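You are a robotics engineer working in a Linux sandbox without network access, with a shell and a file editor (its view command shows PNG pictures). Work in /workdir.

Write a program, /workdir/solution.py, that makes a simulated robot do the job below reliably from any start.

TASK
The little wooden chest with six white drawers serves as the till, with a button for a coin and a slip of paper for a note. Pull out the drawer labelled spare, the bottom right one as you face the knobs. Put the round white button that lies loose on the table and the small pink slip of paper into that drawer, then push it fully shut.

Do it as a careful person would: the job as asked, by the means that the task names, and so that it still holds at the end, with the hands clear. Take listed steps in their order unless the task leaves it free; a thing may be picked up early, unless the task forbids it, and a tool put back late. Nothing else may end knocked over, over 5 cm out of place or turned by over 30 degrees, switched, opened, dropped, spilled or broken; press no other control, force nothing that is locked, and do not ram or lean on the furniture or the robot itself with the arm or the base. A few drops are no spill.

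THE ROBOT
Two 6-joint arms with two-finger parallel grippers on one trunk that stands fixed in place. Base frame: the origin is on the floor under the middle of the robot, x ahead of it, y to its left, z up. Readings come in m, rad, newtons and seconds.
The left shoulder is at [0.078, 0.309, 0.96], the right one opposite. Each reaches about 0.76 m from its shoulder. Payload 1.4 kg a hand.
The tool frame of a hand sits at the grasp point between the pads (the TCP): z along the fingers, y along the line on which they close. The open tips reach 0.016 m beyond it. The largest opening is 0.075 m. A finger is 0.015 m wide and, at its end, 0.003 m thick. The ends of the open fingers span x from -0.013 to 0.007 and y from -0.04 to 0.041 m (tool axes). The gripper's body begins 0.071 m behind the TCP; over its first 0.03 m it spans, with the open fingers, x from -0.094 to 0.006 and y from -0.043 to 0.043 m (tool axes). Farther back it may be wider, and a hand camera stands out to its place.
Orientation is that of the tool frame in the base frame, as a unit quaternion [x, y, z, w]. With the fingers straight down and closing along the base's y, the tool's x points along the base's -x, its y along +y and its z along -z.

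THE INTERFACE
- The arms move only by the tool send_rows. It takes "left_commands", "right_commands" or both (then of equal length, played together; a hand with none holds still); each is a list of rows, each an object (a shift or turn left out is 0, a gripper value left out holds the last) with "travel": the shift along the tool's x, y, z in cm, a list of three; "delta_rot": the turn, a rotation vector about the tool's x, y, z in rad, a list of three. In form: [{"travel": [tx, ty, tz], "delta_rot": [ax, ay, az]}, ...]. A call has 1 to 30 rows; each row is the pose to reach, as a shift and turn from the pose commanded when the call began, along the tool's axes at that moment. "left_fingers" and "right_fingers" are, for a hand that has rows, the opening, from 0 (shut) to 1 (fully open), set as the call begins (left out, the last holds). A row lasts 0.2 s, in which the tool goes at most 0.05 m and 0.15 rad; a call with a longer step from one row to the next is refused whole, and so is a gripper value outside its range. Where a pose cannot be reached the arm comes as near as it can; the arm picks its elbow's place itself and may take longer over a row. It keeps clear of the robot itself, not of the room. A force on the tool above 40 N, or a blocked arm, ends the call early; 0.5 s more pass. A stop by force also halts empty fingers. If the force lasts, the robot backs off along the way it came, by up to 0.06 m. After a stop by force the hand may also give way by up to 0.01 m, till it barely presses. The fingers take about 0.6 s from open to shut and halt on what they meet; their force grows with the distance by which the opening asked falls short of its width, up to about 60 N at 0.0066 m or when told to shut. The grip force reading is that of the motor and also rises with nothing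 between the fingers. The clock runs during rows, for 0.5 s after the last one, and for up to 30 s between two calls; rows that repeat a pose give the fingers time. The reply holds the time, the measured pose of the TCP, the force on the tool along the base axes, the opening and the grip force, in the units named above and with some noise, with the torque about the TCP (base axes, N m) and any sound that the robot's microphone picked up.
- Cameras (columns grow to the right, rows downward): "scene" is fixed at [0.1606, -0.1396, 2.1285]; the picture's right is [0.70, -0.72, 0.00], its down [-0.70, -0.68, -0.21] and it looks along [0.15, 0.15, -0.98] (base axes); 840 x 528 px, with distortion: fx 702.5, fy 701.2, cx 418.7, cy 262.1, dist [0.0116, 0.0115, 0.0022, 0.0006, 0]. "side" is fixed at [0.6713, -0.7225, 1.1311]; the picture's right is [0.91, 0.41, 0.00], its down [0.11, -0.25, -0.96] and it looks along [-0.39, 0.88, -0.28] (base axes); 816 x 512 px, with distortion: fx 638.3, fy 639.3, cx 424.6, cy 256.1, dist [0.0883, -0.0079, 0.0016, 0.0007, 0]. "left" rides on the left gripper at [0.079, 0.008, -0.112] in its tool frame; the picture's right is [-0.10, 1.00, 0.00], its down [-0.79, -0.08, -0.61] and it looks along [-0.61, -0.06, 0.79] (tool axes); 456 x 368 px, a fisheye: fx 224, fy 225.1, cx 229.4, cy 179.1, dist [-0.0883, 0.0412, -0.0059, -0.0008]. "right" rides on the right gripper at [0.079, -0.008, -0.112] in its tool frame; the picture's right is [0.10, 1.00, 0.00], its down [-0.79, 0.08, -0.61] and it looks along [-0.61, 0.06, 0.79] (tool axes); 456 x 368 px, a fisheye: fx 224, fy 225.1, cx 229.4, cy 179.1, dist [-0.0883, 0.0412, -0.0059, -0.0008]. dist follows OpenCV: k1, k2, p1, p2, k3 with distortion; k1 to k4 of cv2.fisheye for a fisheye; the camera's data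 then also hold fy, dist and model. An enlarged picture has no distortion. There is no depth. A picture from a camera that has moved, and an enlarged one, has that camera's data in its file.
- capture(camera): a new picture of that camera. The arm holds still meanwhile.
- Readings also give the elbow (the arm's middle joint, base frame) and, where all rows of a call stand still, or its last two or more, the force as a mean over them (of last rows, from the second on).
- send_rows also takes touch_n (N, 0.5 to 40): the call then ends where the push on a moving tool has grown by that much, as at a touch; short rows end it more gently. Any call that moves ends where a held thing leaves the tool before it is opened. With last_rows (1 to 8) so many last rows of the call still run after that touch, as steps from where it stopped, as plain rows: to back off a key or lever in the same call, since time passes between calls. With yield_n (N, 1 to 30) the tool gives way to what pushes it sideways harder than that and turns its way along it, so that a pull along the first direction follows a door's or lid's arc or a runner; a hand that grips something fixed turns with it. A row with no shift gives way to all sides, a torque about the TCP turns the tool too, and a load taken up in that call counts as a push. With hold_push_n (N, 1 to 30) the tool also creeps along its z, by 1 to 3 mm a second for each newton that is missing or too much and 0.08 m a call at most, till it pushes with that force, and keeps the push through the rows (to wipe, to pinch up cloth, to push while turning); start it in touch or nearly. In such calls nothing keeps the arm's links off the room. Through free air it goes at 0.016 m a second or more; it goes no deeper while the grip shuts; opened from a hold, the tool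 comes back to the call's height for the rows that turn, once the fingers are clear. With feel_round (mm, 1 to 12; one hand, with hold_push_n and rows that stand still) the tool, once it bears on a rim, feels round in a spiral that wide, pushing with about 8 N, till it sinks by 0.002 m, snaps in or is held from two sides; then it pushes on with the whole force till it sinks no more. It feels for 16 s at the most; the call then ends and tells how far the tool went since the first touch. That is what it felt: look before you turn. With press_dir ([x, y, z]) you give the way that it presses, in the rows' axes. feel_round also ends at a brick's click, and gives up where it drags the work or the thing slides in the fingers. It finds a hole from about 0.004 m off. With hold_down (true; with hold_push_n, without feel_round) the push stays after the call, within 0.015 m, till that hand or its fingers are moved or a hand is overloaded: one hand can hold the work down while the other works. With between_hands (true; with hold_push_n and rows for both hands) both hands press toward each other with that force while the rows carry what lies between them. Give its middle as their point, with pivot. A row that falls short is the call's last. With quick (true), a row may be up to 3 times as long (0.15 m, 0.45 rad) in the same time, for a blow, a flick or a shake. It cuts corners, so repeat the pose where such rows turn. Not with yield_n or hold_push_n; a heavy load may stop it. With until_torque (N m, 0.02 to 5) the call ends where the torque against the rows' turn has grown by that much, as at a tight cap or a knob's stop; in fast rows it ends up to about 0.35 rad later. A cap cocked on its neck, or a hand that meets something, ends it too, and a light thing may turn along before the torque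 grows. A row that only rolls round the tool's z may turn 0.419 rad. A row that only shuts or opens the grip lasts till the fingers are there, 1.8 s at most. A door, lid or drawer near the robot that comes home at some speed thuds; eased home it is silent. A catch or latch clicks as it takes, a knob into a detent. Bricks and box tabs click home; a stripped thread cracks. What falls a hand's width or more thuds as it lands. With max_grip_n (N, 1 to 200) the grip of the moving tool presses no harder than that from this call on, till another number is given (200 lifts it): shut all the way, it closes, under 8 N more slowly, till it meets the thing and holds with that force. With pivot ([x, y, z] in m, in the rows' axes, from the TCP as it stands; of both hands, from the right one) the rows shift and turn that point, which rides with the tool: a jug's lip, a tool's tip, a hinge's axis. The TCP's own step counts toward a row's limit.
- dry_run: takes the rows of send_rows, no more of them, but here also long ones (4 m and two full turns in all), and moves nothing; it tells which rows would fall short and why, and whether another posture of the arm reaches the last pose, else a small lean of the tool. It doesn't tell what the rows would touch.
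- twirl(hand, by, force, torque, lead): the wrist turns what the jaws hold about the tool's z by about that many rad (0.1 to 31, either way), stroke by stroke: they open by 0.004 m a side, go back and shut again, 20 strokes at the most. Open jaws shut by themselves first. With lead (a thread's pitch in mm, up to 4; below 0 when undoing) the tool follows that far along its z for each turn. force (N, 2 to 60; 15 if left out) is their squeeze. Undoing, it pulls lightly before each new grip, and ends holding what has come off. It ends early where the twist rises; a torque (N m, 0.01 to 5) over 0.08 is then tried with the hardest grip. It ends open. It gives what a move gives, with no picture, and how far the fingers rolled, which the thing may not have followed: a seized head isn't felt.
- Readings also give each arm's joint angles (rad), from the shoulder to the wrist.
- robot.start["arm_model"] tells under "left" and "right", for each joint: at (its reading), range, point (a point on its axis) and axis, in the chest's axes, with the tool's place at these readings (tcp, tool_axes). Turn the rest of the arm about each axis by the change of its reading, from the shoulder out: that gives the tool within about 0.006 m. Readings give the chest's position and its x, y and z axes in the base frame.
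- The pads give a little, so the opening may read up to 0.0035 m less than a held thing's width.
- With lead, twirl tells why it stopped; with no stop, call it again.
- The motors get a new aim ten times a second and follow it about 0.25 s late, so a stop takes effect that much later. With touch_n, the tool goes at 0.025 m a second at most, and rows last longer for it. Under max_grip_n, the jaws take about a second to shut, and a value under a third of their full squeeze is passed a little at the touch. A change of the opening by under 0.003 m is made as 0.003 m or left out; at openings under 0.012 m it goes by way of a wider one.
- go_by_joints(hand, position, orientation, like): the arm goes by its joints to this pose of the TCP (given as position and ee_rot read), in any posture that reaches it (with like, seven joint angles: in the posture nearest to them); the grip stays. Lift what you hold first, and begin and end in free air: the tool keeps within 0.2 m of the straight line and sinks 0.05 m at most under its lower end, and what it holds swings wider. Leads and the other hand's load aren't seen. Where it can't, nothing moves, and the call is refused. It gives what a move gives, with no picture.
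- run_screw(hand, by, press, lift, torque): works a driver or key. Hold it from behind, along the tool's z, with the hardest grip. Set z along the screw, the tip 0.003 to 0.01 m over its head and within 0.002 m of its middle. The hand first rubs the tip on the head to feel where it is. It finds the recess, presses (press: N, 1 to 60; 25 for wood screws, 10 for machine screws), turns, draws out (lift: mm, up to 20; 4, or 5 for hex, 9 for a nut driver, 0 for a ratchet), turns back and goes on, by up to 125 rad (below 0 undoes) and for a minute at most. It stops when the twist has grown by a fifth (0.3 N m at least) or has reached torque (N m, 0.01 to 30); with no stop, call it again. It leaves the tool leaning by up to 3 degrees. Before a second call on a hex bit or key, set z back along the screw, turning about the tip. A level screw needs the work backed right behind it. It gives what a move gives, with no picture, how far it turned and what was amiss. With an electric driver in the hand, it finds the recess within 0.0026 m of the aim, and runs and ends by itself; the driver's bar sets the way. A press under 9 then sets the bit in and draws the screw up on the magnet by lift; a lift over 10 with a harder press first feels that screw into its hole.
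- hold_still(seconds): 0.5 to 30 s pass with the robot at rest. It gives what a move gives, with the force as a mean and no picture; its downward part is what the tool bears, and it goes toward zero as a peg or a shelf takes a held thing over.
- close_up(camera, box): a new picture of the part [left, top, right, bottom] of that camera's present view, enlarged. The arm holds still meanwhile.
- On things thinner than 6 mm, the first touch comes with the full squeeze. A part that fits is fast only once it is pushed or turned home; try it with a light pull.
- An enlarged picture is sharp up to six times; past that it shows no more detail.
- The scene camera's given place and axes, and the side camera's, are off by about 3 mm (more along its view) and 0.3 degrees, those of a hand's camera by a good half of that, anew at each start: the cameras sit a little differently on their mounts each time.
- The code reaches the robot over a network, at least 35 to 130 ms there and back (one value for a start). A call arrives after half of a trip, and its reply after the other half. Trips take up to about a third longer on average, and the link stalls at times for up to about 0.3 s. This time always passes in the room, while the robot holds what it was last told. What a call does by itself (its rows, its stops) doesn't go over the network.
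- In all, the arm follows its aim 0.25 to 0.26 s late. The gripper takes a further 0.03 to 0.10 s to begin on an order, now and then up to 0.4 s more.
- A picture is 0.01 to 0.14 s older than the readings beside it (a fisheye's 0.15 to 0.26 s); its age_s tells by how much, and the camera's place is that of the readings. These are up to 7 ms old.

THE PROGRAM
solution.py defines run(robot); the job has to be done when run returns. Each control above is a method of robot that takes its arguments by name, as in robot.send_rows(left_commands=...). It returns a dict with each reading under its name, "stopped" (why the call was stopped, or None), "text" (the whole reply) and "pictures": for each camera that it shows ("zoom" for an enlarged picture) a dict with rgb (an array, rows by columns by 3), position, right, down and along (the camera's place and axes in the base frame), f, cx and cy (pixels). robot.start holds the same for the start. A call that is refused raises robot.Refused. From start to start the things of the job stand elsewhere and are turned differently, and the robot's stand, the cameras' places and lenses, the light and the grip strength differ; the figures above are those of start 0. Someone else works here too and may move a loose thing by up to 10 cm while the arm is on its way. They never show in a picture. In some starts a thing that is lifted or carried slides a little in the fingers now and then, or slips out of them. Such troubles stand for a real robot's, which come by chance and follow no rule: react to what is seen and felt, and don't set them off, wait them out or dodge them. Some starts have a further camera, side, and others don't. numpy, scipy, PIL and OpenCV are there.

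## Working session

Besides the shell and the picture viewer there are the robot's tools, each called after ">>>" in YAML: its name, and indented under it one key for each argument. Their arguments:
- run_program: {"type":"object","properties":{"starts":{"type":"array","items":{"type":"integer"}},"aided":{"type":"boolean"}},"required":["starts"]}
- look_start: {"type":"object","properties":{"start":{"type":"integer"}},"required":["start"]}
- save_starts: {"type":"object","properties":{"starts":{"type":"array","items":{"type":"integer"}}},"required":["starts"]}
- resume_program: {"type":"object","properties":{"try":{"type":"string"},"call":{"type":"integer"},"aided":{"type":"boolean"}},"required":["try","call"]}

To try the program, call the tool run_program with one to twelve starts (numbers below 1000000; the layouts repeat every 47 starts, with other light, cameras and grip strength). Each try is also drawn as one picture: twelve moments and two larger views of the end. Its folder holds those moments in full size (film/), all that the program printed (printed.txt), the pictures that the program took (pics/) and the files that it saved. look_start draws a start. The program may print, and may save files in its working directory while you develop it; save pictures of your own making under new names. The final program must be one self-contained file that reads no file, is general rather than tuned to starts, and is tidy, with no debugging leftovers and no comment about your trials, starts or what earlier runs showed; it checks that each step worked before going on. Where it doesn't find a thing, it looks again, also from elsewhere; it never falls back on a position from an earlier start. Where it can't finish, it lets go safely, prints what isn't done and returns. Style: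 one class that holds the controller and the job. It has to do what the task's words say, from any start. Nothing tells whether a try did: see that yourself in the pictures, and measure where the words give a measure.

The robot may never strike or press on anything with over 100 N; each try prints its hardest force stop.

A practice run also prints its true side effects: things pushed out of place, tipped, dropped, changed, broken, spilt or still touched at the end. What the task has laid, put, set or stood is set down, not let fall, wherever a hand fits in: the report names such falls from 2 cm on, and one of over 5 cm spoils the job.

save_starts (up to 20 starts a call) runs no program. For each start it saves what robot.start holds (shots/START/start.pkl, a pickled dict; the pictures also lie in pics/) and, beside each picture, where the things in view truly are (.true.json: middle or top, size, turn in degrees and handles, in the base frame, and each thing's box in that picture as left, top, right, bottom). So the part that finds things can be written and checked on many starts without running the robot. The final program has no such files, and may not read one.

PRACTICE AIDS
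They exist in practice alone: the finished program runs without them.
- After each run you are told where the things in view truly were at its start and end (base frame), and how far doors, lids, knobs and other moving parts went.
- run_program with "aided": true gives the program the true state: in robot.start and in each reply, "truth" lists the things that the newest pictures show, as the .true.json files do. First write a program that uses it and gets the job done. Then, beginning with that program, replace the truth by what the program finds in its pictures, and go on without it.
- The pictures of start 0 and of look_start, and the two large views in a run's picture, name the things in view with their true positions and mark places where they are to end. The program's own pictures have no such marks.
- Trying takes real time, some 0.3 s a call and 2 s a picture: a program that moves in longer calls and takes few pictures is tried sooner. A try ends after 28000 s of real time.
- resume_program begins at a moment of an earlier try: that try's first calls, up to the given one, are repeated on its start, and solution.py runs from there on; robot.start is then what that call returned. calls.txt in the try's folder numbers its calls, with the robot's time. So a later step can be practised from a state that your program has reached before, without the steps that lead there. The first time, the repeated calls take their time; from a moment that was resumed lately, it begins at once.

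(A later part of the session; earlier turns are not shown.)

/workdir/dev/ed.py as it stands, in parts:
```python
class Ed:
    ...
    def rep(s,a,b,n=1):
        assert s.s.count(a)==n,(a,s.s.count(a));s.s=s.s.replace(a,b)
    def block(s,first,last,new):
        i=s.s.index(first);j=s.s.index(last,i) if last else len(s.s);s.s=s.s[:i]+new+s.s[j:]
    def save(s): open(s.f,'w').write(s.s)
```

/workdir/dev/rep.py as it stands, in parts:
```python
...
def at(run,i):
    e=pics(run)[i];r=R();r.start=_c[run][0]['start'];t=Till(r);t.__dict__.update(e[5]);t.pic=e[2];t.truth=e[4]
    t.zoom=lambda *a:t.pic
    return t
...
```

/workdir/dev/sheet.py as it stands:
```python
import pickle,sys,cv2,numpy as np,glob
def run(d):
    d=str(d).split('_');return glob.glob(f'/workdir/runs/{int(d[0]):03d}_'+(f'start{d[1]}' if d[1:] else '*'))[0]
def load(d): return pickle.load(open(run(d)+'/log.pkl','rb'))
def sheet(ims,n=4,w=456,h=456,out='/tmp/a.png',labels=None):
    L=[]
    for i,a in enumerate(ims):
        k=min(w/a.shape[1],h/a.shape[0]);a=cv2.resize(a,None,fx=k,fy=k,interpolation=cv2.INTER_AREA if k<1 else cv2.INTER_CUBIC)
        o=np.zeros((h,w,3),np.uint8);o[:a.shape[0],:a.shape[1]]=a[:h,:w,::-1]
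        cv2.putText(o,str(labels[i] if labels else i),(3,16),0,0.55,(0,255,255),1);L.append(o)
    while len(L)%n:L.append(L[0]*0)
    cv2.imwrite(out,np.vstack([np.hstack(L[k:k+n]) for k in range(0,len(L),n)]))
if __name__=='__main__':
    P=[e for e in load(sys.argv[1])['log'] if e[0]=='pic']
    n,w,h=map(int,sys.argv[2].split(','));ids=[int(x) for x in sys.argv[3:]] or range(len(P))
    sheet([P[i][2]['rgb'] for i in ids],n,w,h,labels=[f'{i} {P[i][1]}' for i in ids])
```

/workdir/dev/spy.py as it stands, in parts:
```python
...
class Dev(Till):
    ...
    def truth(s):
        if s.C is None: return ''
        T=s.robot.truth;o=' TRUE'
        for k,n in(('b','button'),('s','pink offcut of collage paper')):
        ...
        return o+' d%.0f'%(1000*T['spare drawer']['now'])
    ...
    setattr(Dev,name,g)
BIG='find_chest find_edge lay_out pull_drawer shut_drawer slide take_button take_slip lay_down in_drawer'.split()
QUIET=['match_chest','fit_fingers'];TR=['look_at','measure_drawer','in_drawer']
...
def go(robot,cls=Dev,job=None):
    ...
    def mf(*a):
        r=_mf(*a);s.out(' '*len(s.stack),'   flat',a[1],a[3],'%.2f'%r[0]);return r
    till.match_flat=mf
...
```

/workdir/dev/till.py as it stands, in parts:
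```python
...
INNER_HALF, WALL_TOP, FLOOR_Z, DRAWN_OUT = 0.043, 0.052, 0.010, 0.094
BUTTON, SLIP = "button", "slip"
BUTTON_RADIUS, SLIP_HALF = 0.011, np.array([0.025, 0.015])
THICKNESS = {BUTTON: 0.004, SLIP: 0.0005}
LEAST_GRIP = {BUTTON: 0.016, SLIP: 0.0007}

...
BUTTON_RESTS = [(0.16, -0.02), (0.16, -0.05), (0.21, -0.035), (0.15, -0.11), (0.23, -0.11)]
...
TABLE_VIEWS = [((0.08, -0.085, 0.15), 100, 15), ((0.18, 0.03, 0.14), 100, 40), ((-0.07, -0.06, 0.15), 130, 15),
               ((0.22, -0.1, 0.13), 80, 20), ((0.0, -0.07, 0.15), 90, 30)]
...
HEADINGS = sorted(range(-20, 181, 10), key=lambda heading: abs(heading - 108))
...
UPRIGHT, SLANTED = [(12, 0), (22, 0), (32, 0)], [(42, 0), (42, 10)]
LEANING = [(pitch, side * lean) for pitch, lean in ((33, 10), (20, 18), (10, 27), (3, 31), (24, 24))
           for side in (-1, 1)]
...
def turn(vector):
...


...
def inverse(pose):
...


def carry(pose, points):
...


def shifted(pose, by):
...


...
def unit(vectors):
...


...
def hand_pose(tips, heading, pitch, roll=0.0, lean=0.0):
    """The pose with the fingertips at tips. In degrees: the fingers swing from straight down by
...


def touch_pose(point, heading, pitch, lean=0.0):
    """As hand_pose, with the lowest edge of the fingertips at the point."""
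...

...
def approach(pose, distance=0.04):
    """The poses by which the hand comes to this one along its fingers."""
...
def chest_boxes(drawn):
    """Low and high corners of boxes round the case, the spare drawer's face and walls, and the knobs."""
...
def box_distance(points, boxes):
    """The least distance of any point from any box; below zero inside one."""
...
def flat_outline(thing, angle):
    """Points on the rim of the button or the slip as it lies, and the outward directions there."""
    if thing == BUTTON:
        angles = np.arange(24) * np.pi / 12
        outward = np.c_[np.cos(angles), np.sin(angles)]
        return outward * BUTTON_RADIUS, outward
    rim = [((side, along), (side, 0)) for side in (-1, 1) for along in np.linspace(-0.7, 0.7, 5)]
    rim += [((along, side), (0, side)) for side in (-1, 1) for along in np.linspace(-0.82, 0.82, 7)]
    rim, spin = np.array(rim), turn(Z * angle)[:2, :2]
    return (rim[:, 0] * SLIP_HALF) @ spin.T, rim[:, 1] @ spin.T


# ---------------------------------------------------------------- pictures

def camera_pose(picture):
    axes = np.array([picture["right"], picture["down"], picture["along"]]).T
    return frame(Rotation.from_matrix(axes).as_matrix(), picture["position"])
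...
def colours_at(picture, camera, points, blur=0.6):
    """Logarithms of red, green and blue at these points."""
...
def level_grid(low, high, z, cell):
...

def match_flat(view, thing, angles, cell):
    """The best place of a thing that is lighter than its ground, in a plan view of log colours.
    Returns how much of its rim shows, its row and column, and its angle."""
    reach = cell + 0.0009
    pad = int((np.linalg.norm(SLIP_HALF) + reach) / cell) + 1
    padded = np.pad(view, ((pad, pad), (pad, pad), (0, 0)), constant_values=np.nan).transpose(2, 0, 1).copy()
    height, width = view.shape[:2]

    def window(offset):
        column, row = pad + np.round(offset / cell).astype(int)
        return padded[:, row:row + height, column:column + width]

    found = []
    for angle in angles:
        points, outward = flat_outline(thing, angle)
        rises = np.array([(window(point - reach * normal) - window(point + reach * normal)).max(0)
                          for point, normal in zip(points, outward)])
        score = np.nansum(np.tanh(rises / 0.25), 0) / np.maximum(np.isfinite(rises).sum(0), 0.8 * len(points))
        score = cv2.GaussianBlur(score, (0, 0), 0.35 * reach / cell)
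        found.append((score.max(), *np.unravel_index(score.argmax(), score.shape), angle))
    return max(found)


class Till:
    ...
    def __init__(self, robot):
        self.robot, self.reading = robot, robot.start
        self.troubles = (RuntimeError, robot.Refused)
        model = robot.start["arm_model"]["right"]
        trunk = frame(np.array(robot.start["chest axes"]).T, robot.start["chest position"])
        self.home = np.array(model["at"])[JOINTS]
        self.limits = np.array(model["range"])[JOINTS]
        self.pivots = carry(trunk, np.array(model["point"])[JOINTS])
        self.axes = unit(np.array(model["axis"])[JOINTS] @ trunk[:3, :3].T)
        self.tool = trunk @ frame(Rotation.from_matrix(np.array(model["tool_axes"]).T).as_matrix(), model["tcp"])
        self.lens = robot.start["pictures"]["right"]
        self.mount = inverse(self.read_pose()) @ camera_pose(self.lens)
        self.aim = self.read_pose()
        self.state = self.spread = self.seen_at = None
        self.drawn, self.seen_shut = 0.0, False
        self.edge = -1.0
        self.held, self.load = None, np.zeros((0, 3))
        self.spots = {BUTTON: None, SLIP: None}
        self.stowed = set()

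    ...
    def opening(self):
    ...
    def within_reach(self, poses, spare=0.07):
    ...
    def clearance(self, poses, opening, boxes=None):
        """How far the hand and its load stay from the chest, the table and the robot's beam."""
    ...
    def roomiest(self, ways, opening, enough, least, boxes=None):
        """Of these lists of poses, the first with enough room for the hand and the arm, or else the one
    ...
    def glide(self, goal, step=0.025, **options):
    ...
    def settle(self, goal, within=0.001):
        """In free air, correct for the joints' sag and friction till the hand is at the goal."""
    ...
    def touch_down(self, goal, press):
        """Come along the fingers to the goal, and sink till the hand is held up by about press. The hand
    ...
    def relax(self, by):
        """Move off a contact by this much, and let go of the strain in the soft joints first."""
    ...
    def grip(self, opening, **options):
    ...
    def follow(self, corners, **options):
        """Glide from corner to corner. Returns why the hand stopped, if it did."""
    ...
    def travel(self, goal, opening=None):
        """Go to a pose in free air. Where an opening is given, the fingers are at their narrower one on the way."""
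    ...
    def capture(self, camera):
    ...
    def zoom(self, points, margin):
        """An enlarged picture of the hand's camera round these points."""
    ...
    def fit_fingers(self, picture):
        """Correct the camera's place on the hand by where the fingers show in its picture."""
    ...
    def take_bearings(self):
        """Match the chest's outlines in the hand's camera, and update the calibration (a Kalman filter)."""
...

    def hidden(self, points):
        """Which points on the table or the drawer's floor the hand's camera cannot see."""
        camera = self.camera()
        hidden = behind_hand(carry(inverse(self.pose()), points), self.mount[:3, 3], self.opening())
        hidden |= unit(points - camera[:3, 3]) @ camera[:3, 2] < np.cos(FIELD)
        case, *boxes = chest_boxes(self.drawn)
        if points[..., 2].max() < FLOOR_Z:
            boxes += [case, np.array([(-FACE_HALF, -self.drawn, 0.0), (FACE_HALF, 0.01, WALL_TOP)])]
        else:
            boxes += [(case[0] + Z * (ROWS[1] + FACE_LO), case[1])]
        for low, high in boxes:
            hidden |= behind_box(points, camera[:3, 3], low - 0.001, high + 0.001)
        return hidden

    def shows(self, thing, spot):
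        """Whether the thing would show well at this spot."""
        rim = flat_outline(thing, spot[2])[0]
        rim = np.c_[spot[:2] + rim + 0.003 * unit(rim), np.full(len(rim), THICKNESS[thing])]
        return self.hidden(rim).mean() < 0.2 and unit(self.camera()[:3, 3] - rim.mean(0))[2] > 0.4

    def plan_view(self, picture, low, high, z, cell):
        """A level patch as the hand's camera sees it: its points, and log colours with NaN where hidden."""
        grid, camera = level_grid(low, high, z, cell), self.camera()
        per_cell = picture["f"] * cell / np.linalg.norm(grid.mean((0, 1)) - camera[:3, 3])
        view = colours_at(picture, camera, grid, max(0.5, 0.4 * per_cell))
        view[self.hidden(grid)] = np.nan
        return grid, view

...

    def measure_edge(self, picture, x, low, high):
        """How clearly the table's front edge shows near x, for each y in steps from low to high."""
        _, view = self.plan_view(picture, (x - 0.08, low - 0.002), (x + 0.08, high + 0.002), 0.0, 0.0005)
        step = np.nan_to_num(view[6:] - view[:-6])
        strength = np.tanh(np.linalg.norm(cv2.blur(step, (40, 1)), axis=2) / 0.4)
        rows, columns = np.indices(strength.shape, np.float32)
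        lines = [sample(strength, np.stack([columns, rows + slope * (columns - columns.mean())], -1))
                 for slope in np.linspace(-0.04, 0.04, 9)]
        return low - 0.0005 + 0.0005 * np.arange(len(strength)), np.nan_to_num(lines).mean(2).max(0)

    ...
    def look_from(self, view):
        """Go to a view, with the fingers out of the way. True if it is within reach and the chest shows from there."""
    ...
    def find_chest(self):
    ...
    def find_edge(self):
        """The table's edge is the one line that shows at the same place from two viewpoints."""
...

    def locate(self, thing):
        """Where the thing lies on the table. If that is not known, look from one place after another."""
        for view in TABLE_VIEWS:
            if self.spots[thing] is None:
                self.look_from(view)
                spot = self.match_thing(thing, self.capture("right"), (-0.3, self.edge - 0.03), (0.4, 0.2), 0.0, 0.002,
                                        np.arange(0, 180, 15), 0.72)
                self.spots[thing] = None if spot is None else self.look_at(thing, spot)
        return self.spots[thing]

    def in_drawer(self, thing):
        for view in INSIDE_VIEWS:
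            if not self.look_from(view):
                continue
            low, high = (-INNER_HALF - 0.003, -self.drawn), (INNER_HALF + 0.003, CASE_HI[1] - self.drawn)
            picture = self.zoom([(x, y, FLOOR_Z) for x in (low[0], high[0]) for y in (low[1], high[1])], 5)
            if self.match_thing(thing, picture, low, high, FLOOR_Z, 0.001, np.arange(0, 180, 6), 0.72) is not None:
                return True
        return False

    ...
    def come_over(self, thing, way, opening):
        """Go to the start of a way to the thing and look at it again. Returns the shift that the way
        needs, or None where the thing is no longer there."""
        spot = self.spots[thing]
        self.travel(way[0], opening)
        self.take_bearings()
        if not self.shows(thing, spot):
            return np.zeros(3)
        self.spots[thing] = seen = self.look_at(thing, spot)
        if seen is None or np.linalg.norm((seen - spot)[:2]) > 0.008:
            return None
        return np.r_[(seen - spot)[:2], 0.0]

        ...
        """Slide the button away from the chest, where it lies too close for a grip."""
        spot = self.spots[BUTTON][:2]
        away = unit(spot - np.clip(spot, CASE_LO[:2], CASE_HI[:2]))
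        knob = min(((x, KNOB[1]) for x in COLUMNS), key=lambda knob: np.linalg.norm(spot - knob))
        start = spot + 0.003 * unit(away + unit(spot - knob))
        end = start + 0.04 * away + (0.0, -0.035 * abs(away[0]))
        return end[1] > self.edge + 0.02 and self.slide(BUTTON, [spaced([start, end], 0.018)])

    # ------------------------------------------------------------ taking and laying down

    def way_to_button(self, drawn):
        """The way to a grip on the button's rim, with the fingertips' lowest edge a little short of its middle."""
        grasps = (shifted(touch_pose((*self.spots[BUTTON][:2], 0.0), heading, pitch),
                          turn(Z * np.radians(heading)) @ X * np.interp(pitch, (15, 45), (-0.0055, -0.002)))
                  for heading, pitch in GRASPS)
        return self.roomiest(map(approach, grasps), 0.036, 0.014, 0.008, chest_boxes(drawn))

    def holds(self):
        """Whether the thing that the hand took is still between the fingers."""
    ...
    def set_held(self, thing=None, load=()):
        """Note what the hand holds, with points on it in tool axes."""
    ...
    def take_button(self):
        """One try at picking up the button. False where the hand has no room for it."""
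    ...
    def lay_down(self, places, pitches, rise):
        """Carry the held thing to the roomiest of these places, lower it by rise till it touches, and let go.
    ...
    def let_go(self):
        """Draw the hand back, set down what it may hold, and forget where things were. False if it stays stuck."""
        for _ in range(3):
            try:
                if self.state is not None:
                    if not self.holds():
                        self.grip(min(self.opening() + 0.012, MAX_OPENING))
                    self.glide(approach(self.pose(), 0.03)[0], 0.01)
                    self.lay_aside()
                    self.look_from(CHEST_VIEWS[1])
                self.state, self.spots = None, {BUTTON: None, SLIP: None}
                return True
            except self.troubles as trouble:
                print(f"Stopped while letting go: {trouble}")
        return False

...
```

View /tmp/a.png

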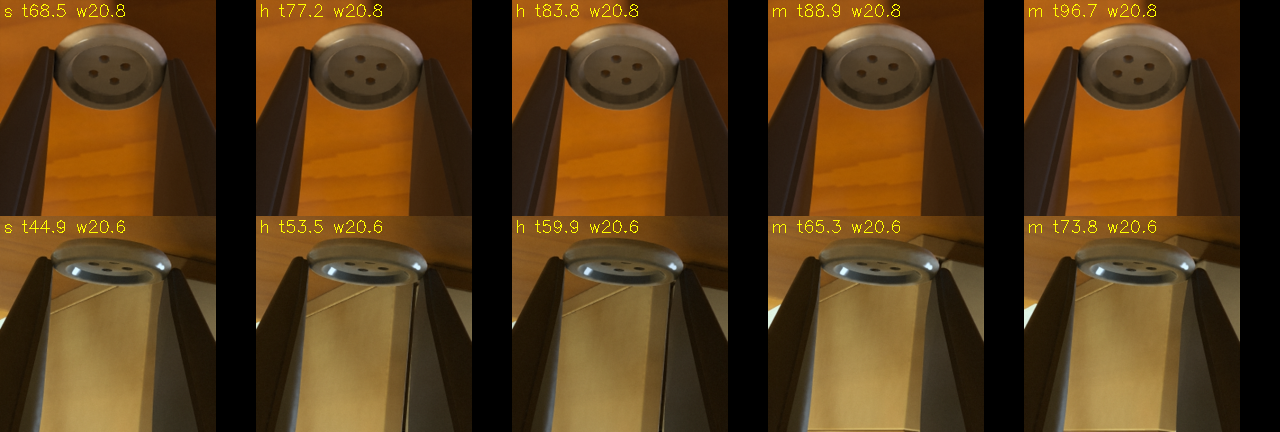

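```bash
cd /workdir && cp dev/till.py solution.py && cat dev/ed.py dev/rep.py dev/res.py && sed -n 53,62p runs/030_start2054/calls.txt && ls runs/030_start2054/pics | grep png | sed -n 14,60p | tr '\n' ' '
```

```text
class Ed:
    def __init__(s,f='/workdir/dev/till.py'): s.f=f;s.s=open(f).read()
    def rep(s,a,b,n=1):
        assert s.s.count(a)==n,(a,s.s.count(a));s.s=s.s.replace(a,b)
    def block(s,first,last,new):
        i=s.s.index(first);j=s.s.index(last,i) if last else len(s.s);s.s=s.s[:i]+new+s.s[j:]
    def save(s): open(s.f,'w').write(s.s)
"""replay helpers: t=at(run,i) gives a Till in the state of picture i"""
import sys;sys.path.insert(0,'/workdir/dev')
from till import *
import till
from sheet import load,sheet
np.set_printoptions(precision=3,suppress=True,linewidth=200)
class R: Refused=KeyError
_c={}
def pics(run):
    if run not in _c:
        _c.clear();D=load(run);_c[run]=D,[e for e in D['log'] if e[0]=='pic']
    return _c[run][1]
def at(run,i):
    e=pics(run)[i];r=R();r.start=_c[run][0]['start'];t=Till(r);t.__dict__.update(e[5]);t.pic=e[2];t.truth=e[4]
    t.zoom=lambda *a:t.pic
    return t
def show(view):
    v=np.nan_to_num(np.exp(view)-12);v=v/max(1,np.percentile(v,99.5));return (255*np.clip(v,0,1)**.7).astype(np.uint8)[::-1].copy()
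# summary of a run_program call from the dev traces: res.py 015
import sys,glob,re
for d in sorted(glob.glob(f'/workdir/runs/{sys.argv[1]}_*')):
    T=open(d+'/trace.txt').read().split('\n');m=[int(100*float(l.split()[-1])) for l in T if l.split()[:1]==['match_chest']]
    ev=[]
    for l in T:
        w=l.split()
        if w[:1]==['!']: ev.append('!'+l.split('[')[1][:40])
        elif w[:1]==['>'] and w[1] not in('find_edge','lay_out'): ev.append({'find_chest':'F','pull_drawer':'P','shut_drawer':'S','take_button':'b','take_slip':'s','lay_down':'L','in_drawer':'?','slide':'~'+''.join(w[2:3])[:1]}[w[1]])
        elif w[:1]==['measure_drawer']: ev.append('d'+(w[2] if w[2]=='None' else '%.1f'%(1000*float(w[2]))))
        elif w[:1]==['look_at'] and '-> None' in l: ev.append('x')
        elif w[:1]==['in_drawer'] and w[3]=='False': ev.append('NO')
    print(d.split('_')[-1],*ev,'| low:',[x for x in m if 0<x<65])
53 66.7 s send_rows
54 68.5 s send_rows
55 70.9 s send_rows
56 71.7 s send_rows
57 73.7 s send_rows
58 75.3 s send_rows
59 76.4 s hold_still
60 76.5 s close_up
61 77.5 s capture
62 77.8 s close_up
027_zoom.png 028_right.png 029_zoom.png 031_zoom.png 032_right.png 033_zoom.png 037_zoom.png 050_zoom.png 051_right.png 052_zoom.png 057_zoom.png 058_zoom.png 072_zoom.png 073_right.png 074_zoom.png 078_zoom.png 079_zoom.png 110_zoom.png 111_zoom.png 116_zoom.png 135_zoom.png 136_zoom.png 139_zoom.png 140_zoom.png 145_zoom.png 146_right.png 147_zoom.png 150_zoom.png 151_zoom.png 156_zoom.png 157_right.png 158_zoom.png 161_zoom.png 162_zoom.png 167_zoom.png 168_right.png 169_zoom.png 172_zoom.png 173_zoom.png 178_zoom.png 179_right.png 180_zoom.png 183_zoom.png 184_zoom.png 189_zoom.png 190_right.png 191_zoom.png 
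```

```bash
cd /workdir && python - <<'EOF'
import sys;sys.path.insert(0,'dev')
from sheet import *
N='073_right 074_zoom 140_zoom 146_right 147_zoom 151_zoom'.split()
sheet([cv2.imread(f'runs/030_start2054/pics/{n}.png')[:,:,::-1] for n in N],3,426,380,labels=N)
EOF
```

```text
(no output)
```

View /tmp/a.png

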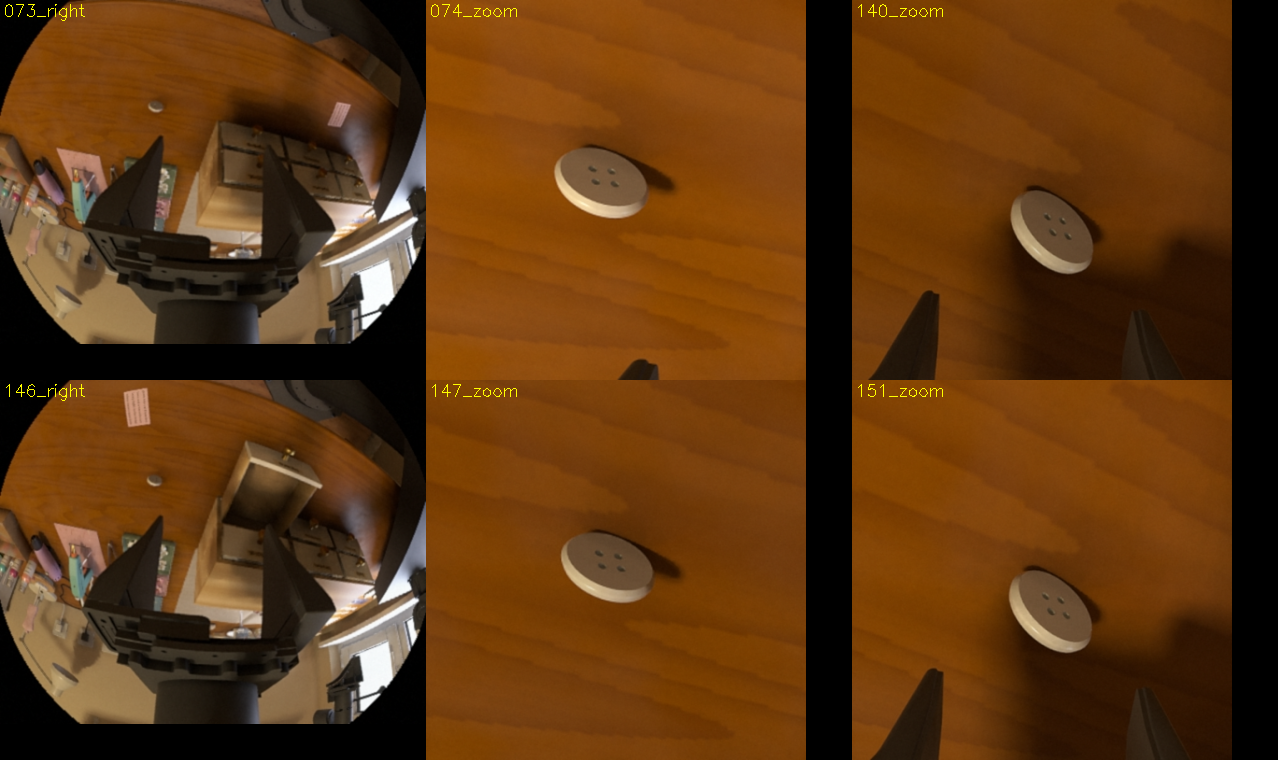

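```bash
cd /workdir && python - <<'EOF'
import sys;sys.path.insert(0,'dev')
from ed import Ed
e=Ed()
e.rep('''BUTTON, SLIP = "button", "slip"
''','''BUTTON, SLIP, STANDING = "button", "slip", "button on its rim"
''')
e.rep('''THICKNESS = {BUTTON: 0.004, SLIP: 0.0005}
''','''RIM_Z = {BUTTON: 0.004, SLIP: 0.0005, STANDING: BUTTON_RADIUS}
''')
e.s=e.s.replace('THICKNESS[','RIM_Z[')
e.rep('''    if thing == BUTTON:
        angles = np.arange(24) * np.pi / 12
''','''    if thing != SLIP:
        angles = np.arange(24) * np.pi / 12
''')
e.rep('''

# ---------------------------------------------------------------- pictures
''','''

def standing_outline(angle, ray):
    """As flat_outline, for a button that stands on its rim along angle: its outline as seen along the ray,
    on the level plane through its middle."""
    along, across = turn(Z * angle)[:2, :2].T
    rim, outward = flat_outline(BUTTON, 0.0)
    slant = np.c_[along, -ray[:2] / ray[2]]
    outward = unit(outward @ np.linalg.inv(slant + 1e-6 * np.c_[across, along]))
    return rim @ slant.T + 0.0016 * np.tanh(4 * outward @ across)[:, None] * across, outward


# ---------------------------------------------------------------- pictures
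''')
e.block('def match_flat(','    padded = np.pad','''def match_flat(view, outlines, cell):
    """The best place of a thing that is lighter than its ground, in a plan view of log colours, given its
    outline for each angle. Returns how much of its rim shows, its row and column, and its angle."""
    reach = cell + 0.0009
    pad = int((max(np.abs(points).max() for points, _ in outlines.values()) + reach) / cell) + 1
''')
e.rep('''    for angle in angles:
        points, outward = flat_outline(thing, angle)
        rises''','''    for angle, (points, outward) in outlines.items():
        rises''')
e.rep('''        self.spots = {BUTTON: None, SLIP: None}
''','''        self.spots = dict.fromkeys(RIM_Z)
''')
e.rep('''self.state, self.spots = None, {BUTTON: None, SLIP: None}''','''self.state, self.spots = None, dict.fromkeys(RIM_Z)''')
e.rep('''    def hidden(self, points):
        """Which points on the table or the drawer's floor the hand's camera cannot see."""''','''    def hidden(self, points, ground=0.0):
        """Which points over the table, or over the drawer's floor, the hand's camera cannot see."""''')
e.rep('''        if points[..., 2].max() < FLOOR_Z:
''','''        if ground < FLOOR_Z:
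''')
e.block('    def plan_view(','    def measure_edge','''    def plan_view(self, picture, low, high, cell, ground=0.0, height=0.0):
        """A level patch as the hand's camera sees it: its points, and log colours with NaN where hidden."""
        grid, camera = level_grid(low, high, ground + height, cell), self.camera()
        per_cell = picture["f"] * cell / np.linalg.norm(grid.mean((0, 1)) - camera[:3, 3])
        view = colours_at(picture, camera, grid, max(0.5, 0.4 * per_cell))
        view[self.hidden(grid, ground)] = np.nan
        return grid, view

    def match_thing(self, thing, picture, low, high, ground, cell, angles, least):
        """The spot (x, y, angle) within these bounds where at least this share of the thing's rim shows, or None."""
        grid, view = self.plan_view(picture, low, high, cell, ground, RIM_Z[thing])
        ray = grid.mean((0, 1)) - self.camera()[:3, 3]
        if unit(ray)[2] > -0.3 and thing == STANDING:
            return None
        outlines = {angle: standing_outline(angle, ray) if thing == STANDING else flat_outline(thing, angle)
                    for angle in ([0.0] if thing == BUTTON else np.radians(angles))}
        score, row, column, angle = match_flat(view, outlines, cell)
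        return np.r_[grid[row, column, :2], angle % np.pi] if score > least else None

    def look_at(self, thing, spot):
        """Measure a thing that should lie near the spot in an enlarged picture; None if it is not there."""
        half = {BUTTON: 0.03, SLIP: 0.048, STANDING: 0.04}[thing]
        low, high = spot[:2] - half, spot[:2] + half
        picture = self.zoom([(x, y, RIM_Z[thing]) for x in (low[0], high[0]) for y in (low[1], high[1])], 3)
        spot = self.match_thing(thing, picture, low, high, 0.0, 0.001, np.arange(0, 180, 6), 0.65)
        if spot is None:
            return None
        low, high = spot[:2] - half + 0.012, spot[:2] + half - 0.012
        angles = np.degrees(spot[2]) + np.arange(-4.5, 5, 1.5)
        return self.match_thing(thing, picture, low, high, 0.0, 0.0004, angles, 0.8)

''')
e.rep('''(x + 0.08, high + 0.002), 0.0, 0.0005)''','''(x + 0.08, high + 0.002), 0.0005)''')
e.block('    def locate(','    def in_drawer','''    def search(self, thing):
        """Where the thing is on the table. If that is not known, look from one place after another."""
        patches = [((-0.3, self.edge - 0.03), (0.4, 0.2))]
        if thing == STANDING:  # Its outline changes with the direction from which it is seen.
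            patches = [((x, y), (x + 0.13, y + 0.13)) for x in np.arange(0.3, -0.35, -0.08)
                       for y in np.linspace(self.edge, 0.0, 3)]
        for view in TABLE_VIEWS:
            if self.spots[thing] is not None:
                break
            self.look_from(view)
            picture = self.capture("right")
            for patch in patches:
                spot = self.match_thing(thing, picture, *patch, 0.0, 0.002, np.arange(0, 180, 15), 0.72)
                if spot is not None and self.spots[thing] is None:
                    self.spots[thing] = self.look_at(thing, spot)
        return self.spots[thing]

    def locate(self, thing):
        """Where the thing lies flat on the table, or None. A button that stands on its rim is pushed over."""
        for _ in range(4):
            if self.spots[STANDING] is not None:
                self.push_button_over()
            if self.search(thing) is not None or thing == SLIP or self.search(STANDING) is None:
                break
        return self.spots[thing]

''')
e.rep('''        self.spots[thing] = seen = self.look_at(thing, spot)
''','''        self.spots[thing] = seen = self.look_at(thing, spot)
        if seen is None and thing == BUTTON:
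            self.spots[STANDING] = self.look_at(STANDING, spot)
''')
e.rep('''    # ------------------------------------------------------------ taking and laying down
''','''    def push_button_over(self):
        """Lay the standing button flat by a slow push on its face, toward the free table where there is a choice."""
        x, y, angle = self.spots[STANDING]
        point, toward = np.array([x, y, 0.011]), turn(Z * angle) @ Y
        toward *= np.copysign(1, toward[:2] @ (BUTTON_RESTS[1] - point[:2]))
        offsets = ((-0.025, 0.035), (-0.025, 0.0), (0.004, 0.0), (0.004, 0.035))
        way = self.roomiest(([touch_pose(point + side * ahead * toward + up * Z, heading, *stance)
                              for ahead, up in offsets] for side in (1, -1)
                             for stance in UPRIGHT + SLANTED + LEANING for heading in HEADINGS), 0.0, 0.012, 0.003)
        shift = None if way is None else self.come_over(STANDING, way, 0.0)
        if shift is not None:
            self.settle(shifted(way[1], shift), 0.002)
            self.follow([shifted(pose, shift) for pose in way[2:]], step=0.004)
        self.spots[STANDING] = None

    # ------------------------------------------------------------ taking and laying down
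''')
e.save()
s=open('dev/spy.py').read()
s=s.replace("s.out(' '*len(s.stack),'   flat',a[1],a[3],'%.2f'%r[0])","(r[0]>.6 or a[2]<.002) and s.out(' '*len(s.stack),'   flat',len(a[1]),a[2],'%.2f'%r[0])").replace("lay_down in_drawer'.split()","lay_down in_drawer push_button_over'.split()")
open('dev/spy.py','w').write(s)
s=open('dev/res.py').read().replace("'in_drawer':'?'","'in_drawer':'?','push_button_over':'TIP'");open('dev/res.py','w').write(s)
EOF
python - <<'EOF'
import sys;sys.path.insert(0,'/workdir/dev')
from rep import *
t=at('31_2054',20)
for p in [(0.2,-0.08),(0.15,-0.05),(0.25,-0.1),(0.12,-0.1)]:
  out=[]
  for h in range(-60,200,20):
    ok=[q for q in range(-60,56,5) if t.within_reach([touch_pose((*p,0.005),h,q)],0.02) and t.clearance([touch_pose((*p,0.005),h,q)],0.036)>0.002]
    if ok: out.append((h,min(ok),max(ok)))
  print(p,out)
EOF
```

```text
(0.2, -0.08) [(-60, -35, 15), (-40, -35, 45), (-20, -30, 50), (0, -15, 50), (20, -5, 50), (40, -5, 55), (60, -5, 55), (80, -5, 55), (100, -10, 55), (120, -15, 55), (140, -35, 50), (160, -35, 35), (180, -35, -10)]
(0.15, -0.05) [(-60, -35, -10), (-40, -35, 10), (-20, -35, 10), (0, -15, 50), (20, -10, 50), (40, -5, 50), (60, -5, 55), (80, -5, 55), (100, -5, 55), (120, -10, 50), (140, 0, 50), (160, -5, 45), (180, 10, 10)]
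(0.25, -0.1) [(-60, -35, 25), (-40, -35, 50), (-20, -20, 50), (0, -5, 50), (20, -5, 50), (40, 0, 55), (60, 0, 55), (80, -5, 55), (100, -5, 55), (120, -15, 55), (140, -35, 55), (160, -35, 25)]
(0.12, -0.1) [(-60, -35, -10), (-40, -35, 20), (-20, -35, 50), (0, -35, 50), (20, -25, 50), (40, -15, 55), (60, -15, 55), (80, -15, 55), (100, -10, 55), (120, -10, 55), (140, -10, 55), (160, -35, 45), (180, -35, 15)]
```

```bash
cd /workdir && sed -i 's/np.linalg.inv(slant + 1e-6 \* np.c_\[across, along\])/np.linalg.inv(slant)/' dev/till.py && cat > dev/standtest.py <<'EOF'
import sys;sys.path.insert(0,'/workdir/dev')
from spy import *
N=6
def tb(s):
    s.robot.capture(camera='right');return (1000*carry(inverse(s.C),s.robot.truth['button']['centre'])).round()
def job(s):
    rng=np.random.default_rng(int(1e6*abs(s.reading['right_position'][0])))
    s.fit_fingers(s.lens);s.find_chest();s.find_edge()
    for k in range(N):
      try:
        for _ in range(6):
            b=s.locate(BUTTON)
            if b is None: print('not found',tb(s));return
            if np.linalg.norm(b[:2]-(0.2,-0.08))<0.012: break
            s.take_button()
            if s.holds(): s.lay_down([(0.2,-0.08,0.0)],(20,30),0.025)
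        g=shifted(touch_pose((*b[:2],0.0),140,-33),turn(Z*np.radians(140))@X*0.003);way=approach(g)
        sh=s.come_over(BUTTON,way,0.036)
        if sh is None: continue
        s.touch_down(shifted(g,sh),0.006);s.grip(0.0,max_grip_n=20);s.spots[BUTTON]=None
        s.relax(0.05*Z)
        if s.opening()<0.016: print('miss');s.grip(0.036);continue
        s.set_held(BUTTON)
        for _ in range(500):
            p=(rng.uniform(-0.05,0.28),rng.uniform(-0.135,0.08),0.0115);h=rng.uniform(0,140)
            e=touch_pose(p,h,55);w=[shifted(e,0.04*Z),e]
            if s.within_reach(w) and s.clearance(w,0.036)>0.002 and box_distance(np.array([p]),chest_boxes(0.0))>0.025: break
        else: print('no place');return
        s.travel(hand_pose((0.2,-0.08,0.07),120,30));s.travel(w[0]);s.take_bearings();s.settle(w[0]);s.glide(shifted(e,0.01*Z),0.004);s.glide(shifted(e,-0.002*Z),0.002)
        s.grip(0.027);s.grip(0.04);s.set_held();s.glide(shifted(e,0.04*Z-0.02*e[:3,2]),0.005)
        s.look_from(TABLE_VIEWS[0]);a=tb(s);s.out('STOOD',a,h);n=s.robot.n
        for _ in range(4):
            b=s.locate(BUTTON)
            if b is None: break
            s.take_button()
            if s.holds(): break
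        print('stood',a,'h%.0f'%h,'held',s.held,'w%.1f'%(1000*s.opening()),'calls',s.robot.n-n)
        if s.holds(): s.lay_down([(0.2,-0.08,0.0)],(20,30),0.025)
      except RuntimeError as x: print('err',x);s.out('ERR',x);s.let_go();s.find_chest()
def run(robot): go(robot,Dev,job)
EOF
cp dev/standtest.py solution.py
```

```text
(no output)
```

>>> run_program:
  starts: [2054,2044,2026]
  aided: true

```text
start 2054: the program ran to its end; ended at 273 s after 220 calls; force stops 0; side effects: none; picture: runs/038_start2054/film.png
truly, at the start (base frame, m): spare drawer middle [0.459, 0.03, 0.782], slid to 0.0 (shut 0.0, open 0.095); button middle [0.544, -0.037, 0.762], turned 176.0 degrees; pink offcut of collage paper middle [0.276, 0.035, 0.761], its own corners [[0.276, 0.006, 0.76], [0.301, 0.05, 0.76], [0.275, 0.065, 0.76], [0.25, 0.021, 0.76]], 100% lying open; buds drawer middle [0.312, 0.177, 0.838], slid to 0.0 (shut 0.0, open 0.095); blossoms drawer middle [0.386, 0.103, 0.838], slid to 0.0 (shut 0.0, open 0.095); trim chest middle [0.399, 0.117, 0.819], turned -45.0 degrees; glue sticks drawer middle [0.312, 0.177, 0.782], slid to 0.0 (shut 0.0, open 0.095); cameos drawer middle [0.386, 0.103, 0.782], slid to 0.0 (shut 0.0, open 0.095); buttons drawer middle [0.459, 0.03, 0.838], slid to 0.0 (shut 0.0, open 0.095); pearl-trimmed dress form middle [0.581, 0.315, 0.872], turned -57.0 degrees; peach-rose dress form middle [0.503, 0.361, 0.779], turned -38.0 degrees; kraft paper sheet middle [0.534, 0.379, 0.761], its own corners [[0.218, 0.398, 0.76], [0.564, 0.052, 0.76], [0.861, 0.35, 0.76], [0.516, 0.695, 0.76]], 100% lying open; white paper rose middle [0.627, 0.018, 0.772], turned -180.0 degrees; white paper rose middle [0.661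, 0.053, 0.772], turned -126.0 degrees; green rose tray middle [0.661, 0.018, 0.767], turned -45.0 degrees
truly, at the end (base frame, m): spare drawer middle [0.459, 0.03, 0.782], slid to 0.0 (shut 0.0, open 0.095); button middle [0.514, -0.2, 0.762], turned 122.0 degrees; pink offcut of collage paper middle [0.276, 0.035, 0.761], its own corners [[0.276, 0.006, 0.76], [0.301, 0.05, 0.76], [0.275, 0.065, 0.76], [0.25, 0.021, 0.76]], 100% lying open; buttons drawer middle [0.459, 0.03, 0.838], slid to 0.0 (shut 0.0, open 0.095); brown offcut of collage paper middle [0.283, 0.545, 0.761], its own corners [[0.263, 0.523, 0.76], [0.311, 0.538, 0.76], [0.302, 0.566, 0.76], [0.254, 0.552, 0.76]], 100% lying open; papered torso middle [0.171, 0.517, 0.766], turned -45.0 degrees; blossoms drawer middle [0.386, 0.103, 0.838], slid to 0.0 (shut 0.0, open 0.095); pearl flourish middle [0.23, 0.611, 0.762], turned -45.0 degrees; white paper rose middle [0.627, 0.018, 0.772], turned -180.0 degrees; trim chest middle [0.399, 0.117, 0.819], turned -45.0 degrees; white torso middle [0.118, 0.57, 0.766], turned -45.0 degrees; white paper rose middle [0.66, -0.016, 0.772], turned -82.0 degrees; cameos drawer middle [0.386, 0.103, 0.782], slid to 0.0 (shut 0.0, open 0.095); pearl flourish middle [0.201, 0.64, 0.762], turned -45.0 degrees; buds drawer middle [0.312, 0.177, 0.838], slid to 0.0 (shut 0.0, open 0.095); flourish card middle [0.187, 0.654, 0.76], turned -45.0 degrees
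truly, parts that move: spare drawer slides from 0 (shut) to 95 (open) mm: 0 at the start, 0 to 0 on the way, 0 at the end; buds drawer slides from 0 (shut) to 95 (open) mm: 0 at the start, 0 to 0 on the way, 0 at the end; blossoms drawer slides from 0 (shut) to 95 (open) mm: 0 at the start, 0 to 0 on the way, 0 at the end; glue sticks drawer slides from 0 (shut) to 95 (open) mm: 0 at the start, 0 to 0 on the way, 0 at the end; cameos drawer slides from 0 (shut) to 95 (open) mm: 0 at the start, 0 to 0 on the way, 0 at the end; buttons drawer slides from 0 (shut) to 95 (open) mm: 0 at the start, 0 to 0 on the way, 0 at the end
miss
miss
The hand has lost the button; looking for it.
miss
The hand has lost the button; looking for it.
err the hand has no free way
err the hand has no free way
err the hand has no free way

start 2044: the program ran to its end; ended at 169 s after 141 calls; force stops 0; side effects: none; picture: runs/038_start2044/film.png
truly, at the start (base frame, m): spare drawer middle [0.459, 0.03, 0.782], slid to 0.0 (shut 0.0, open 0.095); button middle [0.448, -0.093, 0.762], turned -169.0 degrees; pink offcut of collage paper middle [0.276, 0.035, 0.761], its own corners [[0.276, 0.006, 0.76], [0.301, 0.05, 0.76], [0.275, 0.065, 0.76], [0.25, 0.021, 0.76]], 100% lying open; buds drawer middle [0.312, 0.177, 0.838], slid to 0.0 (shut 0.0, open 0.095); blossoms drawer middle [0.386, 0.103, 0.838], slid to 0.0 (shut 0.0, open 0.095); trim chest middle [0.399, 0.117, 0.819], turned -45.0 degrees; glue sticks drawer middle [0.312, 0.177, 0.782], slid to 0.0 (shut 0.0, open 0.095); cameos drawer middle [0.386, 0.103, 0.782], slid to 0.0 (shut 0.0, open 0.095); buttons drawer middle [0.459, 0.03, 0.838], slid to 0.0 (shut 0.0, open 0.095); pearl-trimmed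 dress form middle [0.581, 0.315, 0.872], turned -57.0 degrees; peach-rose dress form middle [0.503, 0.361, 0.779], turned -38.0 degrees; white paper rose middle [0.627, 0.018, 0.772], turned -180.0 degrees; kraft paper sheet middle [0.534, 0.379, 0.761], its own corners [[0.218, 0.398, 0.76], [0.564, 0.052, 0.76], [0.861, 0.35, 0.76], [0.516, 0.695, 0.76]], 100% lying open; white paper rose middle [0.661, 0.053, 0.772], turned -126.0 degrees; green rose tray middle [0.661, 0.018, 0.767], turned -45.0 degrees; white paper rose middle [0.66, -0.016, 0.772], turned -82.0 degrees
truly, at the end (base frame, m): spare drawer middle [0.459, 0.03, 0.782], slid to 0.0 (shut 0.0, open 0.095); button middle [0.511, -0.202, 0.762], turned 174.0 degrees; pink offcut of collage paper middle [0.276, 0.035, 0.761], its own corners [[0.276, 0.006, 0.76], [0.301, 0.05, 0.76], [0.275, 0.065, 0.76], [0.25, 0.021, 0.76]], 100% lying open; buttons drawer middle [0.459, 0.03, 0.838], slid to 0.0 (shut 0.0, open 0.095); button middle [0.475, 0.045, 0.829], turned 115.0 degrees; brown offcut of collage paper middle [0.283, 0.545, 0.761], its own corners [[0.263, 0.523, 0.76], [0.311, 0.538, 0.76], [0.302, 0.566, 0.76], [0.254, 0.552, 0.76]], 100% lying open; papered torso middle [0.171, 0.517, 0.766], turned -45.0 degrees; blossoms drawer middle [0.386, 0.103, 0.838], slid to 0.0 (shut 0.0, open 0.095); pearl flourish middle [0.23, 0.611, 0.762], turned -45.0 degrees; white torso middle [0.118, 0.57, 0.766], turned -45.0 degrees; white paper rose middle [0.627, 0.018, 0.772], turned -180.0 degrees; trim chest middle [0.399, 0.117, 0.819], turned -45.0 degrees; pearl flourish middle [0.201, 0.64, 0.762], turned -45.0 degrees; white paper rose middle [0.66, -0.016, 0.772], turned -82.0 degrees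; cameos drawer middle [0.386, 0.103, 0.782], slid to 0.0 (shut 0.0, open 0.095); flourish card middle [0.187, 0.654, 0.76], turned -45.0 degrees
truly, parts that move: spare drawer slides from 0 (shut) to 95 (open) mm: 0 at the start, 0 to 0 on the way, 0 at the end; buds drawer slides from 0 (shut) to 95 (open) mm: 0 at the start, 0 to 0 on the way, 0 at the end; blossoms drawer slides from 0 (shut) to 95 (open) mm: 0 at the start, 0 to 0 on the way, 0 at the end; glue sticks drawer slides from 0 (shut) to 95 (open) mm: 0 at the start, 0 to 0 on the way, 0 at the end; cameos drawer slides from 0 (shut) to 95 (open) mm: 0 at the start, 0 to 0 on the way, 0 at the end; buttons drawer slides from 0 (shut) to 95 (open) mm: 0 at the start, 0 to 0 on the way, 0 at the end
err the hand has no free way
err the hand has no free way
err the hand has no free way
err the hand has no free way
err the hand has no free way
err the hand has no free way

start 2026: the program ran to its end; ended at 244 s after 194 calls; force stops 0; side effects: none; picture: runs/038_start2026/film.png
truly, at the start (base frame, m): spare drawer middle [0.459, 0.03, 0.782], slid to 0.0 (shut 0.0, open 0.095); button middle [0.357, -0.109, 0.762], turned 58.0 degrees; pink offcut of collage paper middle [0.276, 0.035, 0.761], its own corners [[0.276, 0.006, 0.76], [0.301, 0.05, 0.76], [0.275, 0.065, 0.76], [0.25, 0.021, 0.76]], 100% lying open; buds drawer middle [0.312, 0.177, 0.838], slid to 0.0 (shut 0.0, open 0.095); blossoms drawer middle [0.386, 0.103, 0.838], slid to 0.0 (shut 0.0, open 0.095); trim chest middle [0.399, 0.117, 0.819], turned -45.0 degrees; glue sticks drawer middle [0.312, 0.177, 0.782], slid to 0.0 (shut 0.0, open 0.095); cameos drawer middle [0.386, 0.103, 0.782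], slid to 0.0 (shut 0.0, open 0.095); buttons drawer middle [0.459, 0.03, 0.838], slid to 0.0 (shut 0.0, open 0.095); pearl-trimmed dress form middle [0.581, 0.315, 0.872], turned -57.0 degrees; peach-rose dress form middle [0.503, 0.361, 0.779], turned -38.0 degrees; white paper rose middle [0.627, 0.018, 0.772], turned -180.0 degrees
truly, at the end (base frame, m): spare drawer middle [0.459, 0.03, 0.782], slid to 0.0 (shut 0.0, open 0.095); button middle [0.521, -0.214, 0.762], turned 22.0 degrees; pink offcut of collage paper middle [0.276, 0.035, 0.761], its own corners [[0.276, 0.006, 0.76], [0.301, 0.05, 0.76], [0.275, 0.065, 0.76], [0.25, 0.021, 0.76]], 100% lying open; buttons drawer middle [0.459, 0.03, 0.838], slid to 0.0 (shut 0.0, open 0.095); white paper rose middle [0.66, -0.016, 0.772], turned -82.0 degrees; white paper rose middle [0.627, 0.018, 0.772], turned -180.0 degrees; green rose tray middle [0.661, 0.018, 0.767], turned -45.0 degrees; brown offcut of collage paper middle [0.283, 0.545, 0.761], its own corners [[0.263, 0.523, 0.76], [0.311, 0.538, 0.76], [0.302, 0.566, 0.76], [0.254, 0.552, 0.76]], 100% lying open; papered torso middle [0.171, 0.517, 0.766], turned -45.0 degrees; white paper rose middle [0.696, 0.018, 0.772], turned 36.0 degrees; white paper rose middle [0.661, 0.053, 0.772], turned -126.0 degrees; pearl flourish middle [0.23, 0.611, 0.762], turned -45.0 degrees; small craft tongs middle [0.751, 0.002, 0.766], turned 45.0 degrees; white torso middle [0.118, 0.57, 0.766], turned -45.0 degrees; pearl flourish middle [0.201, 0.64, 0.762], turned -45.0 degrees; buds drawer middle [0.312, 0.177, 0.838], slid to 0.0 (shut 0.0, open 0.095)
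truly, parts that move: spare drawer slides from 0 (shut) to 95 (open) mm: 0 at the start, 0 to 0 on the way, 0 at the end; buds drawer slides from 0 (shut) to 95 (open) mm: 0 at the start, 0 to 0 on the way, 0 at the end; blossoms drawer slides from 0 (shut) to 95 (open) mm: 0 at the start, 0 to 0 on the way, 0 at the end; glue sticks drawer slides from 0 (shut) to 95 (open) mm: 0 at the start, 0 to 0 on the way, 0 at the end; cameos drawer slides from 0 (shut) to 95 (open) mm: 0 at the start, 0 to 0 on the way, 0 at the end; buttons drawer slides from 0 (shut) to 95 (open) mm: 0 at the start, 0 to 0 on the way, 0 at the end
miss
miss
miss
miss
miss
miss
```

```bash
cd /workdir && grep -n -e "grip 0 " -e '!' -e "relax" -e "lay_down.*->" runs/038_start2054/trace.txt | sed -E 's/ +/ /g' | cut -c1-150 | head -40; grep -n -e "grip 0 " -e look_at runs/038_start2026/trace.txt | sed -E 's/ +/ /g' | cut -c1-190 | sed -n 5,12p
```

```text
38: grip 0 -> None [39/17 t48 tip [113.2 5.9 5.8] h129 p46 w20.5] 
39: relax [ 18.2 -21.7 28.3] -> None [40/17 t50 tip [131.2 -11.6 23.4] h129 p45 w20.5] 
45: lay_down L1 (20,30) -> True [51/17 t62 tip [198.3 -84. 24.5] h92 p19 w27.5] cpu0
58: grip 0 -> None [66/22 t81 tip [201.7 -79.3 7.8] h-39 p33 w0.0] 
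59: relax [ 0. 0. 50.] -> None [67/22 t83 tip [203.4 -79.9 54.1] h-39 p33 w0.0] 
73: grip 0 -> None [84/27 t105 tip [213.8 -83.7 7.9] h-38 p33 w0.0] 
74: relax [ 0. 0. 50.] -> None [85/27 t108 tip [215.5 -85.2 55.8] h-38 p33 w0.0] 
89: grip 0 -> None [100/32 t126 tip [225.2 -89.1 2.2] h109 p15 w20.5] 
90: relax [ 3.5 -9.7 38.6] -> None [101/32 t128 tip [225.7 -98.9 28.2] h113 p15 w20.5] 
94: ! 103 ['stopped in row 1 (right hand): the held thing left the tool; the commanded pose is now the measured one']
96: lay_down L1 (20,30) -> False [111/32 t139 tip [197.5 -83.7 24.9] h91 p19 w0.0] cpu0
109: grip 0 -> None [126/37 t156 tip [205.1 -81.1 7.6] h-40 p33 w0.0] 
110: relax [ 0. 0. 50.] -> None [127/37 t159 tip [206.9 -83.5 49. ] h-41 p34 w0.0] 
125: grip 0 -> None [143/42 t179 tip [214.7 -89.3 2. ] h109 p15 w20.5] 
126: ! 144 ['stopped in row 6 (right hand): the held thing left the tool; the commanded pose is now the measured one']
127: relax [ 3.5 -9.7 38.6] -> None [144/42 t182 tip [ 211.9 -102. 27.2] h115 p15 w0.0] 
142: grip 0 -> None [158/47 t198 tip [212.4 -92.7 1.6] h109 p15 w20.5] 
143: relax [ 3.5 -9.7 38.6] -> None [159/47 t200 tip [ 208.9 -105.7 26.2] h114 p14 w20.5] 
149: lay_down L1 (20,30) -> True [168/47 t210 tip [197.2 -83.7 26.1] h92 p19 w26.5] cpu0
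45: look_at button [200.4 -81.5 0. ] -> [198.4 -83.1 0. ] [49/17 t57 tip [189.9 -69.4 36.7] h-40 p33 w36.1] TRUE b[201.5 -81. 2. ] s[-132.9 -80.3 1. ] d0 
46: grip 0 -> None [53/17 t64 tip [201.4 -81.8 6.6] h-39 p33 w0.0] 
55: look_at button [210. -85.5 0. ] -> [209. -85.9 0. ] [62/20 t75 tip [ 83. -87.5 151.1] h101 p15 w75.0] TRUE b[210. -85.3 2. ] s[-132.9 -80.3 1. ] d0 
60: look_at button [209. -85.9 0. ] -> [207.6 -87.5 0. ] [67/22 t82 tip [195.8 -72.1 36.5] h-41 p33 w36.1] TRUE b[210. -85.3 2. ] s[-132.9 -80.3 1. ] d0 
61: grip 0 -> None [71/22 t89 tip [212.9 -86.9 6.4] h-38 p33 w0.0] 
70: look_at button [222. -91.5 0. ] -> [220.6 -90.9 0. ] [79/25 t99 tip [ 81.7 -83.9 155.8] h99 p15 w75.0] TRUE b[221.3 -90.9 2. ] s[-132.9 -80.3 1. ] d0 
76: look_at button [220.6 -90.9 0. ] -> [221.6 -94.9 0. ] [83/27 t104 tip [ 221.7 -101.9 46.4] h108 p16 w36.1] TRUE b[221.3 -90.9 2. ] s[-132.9 -80.3 1. ] d0 
77: grip 0 -> None [87/27 t111 tip [221.3 -91.8 1.4] h108 p15 w20.7] 
```

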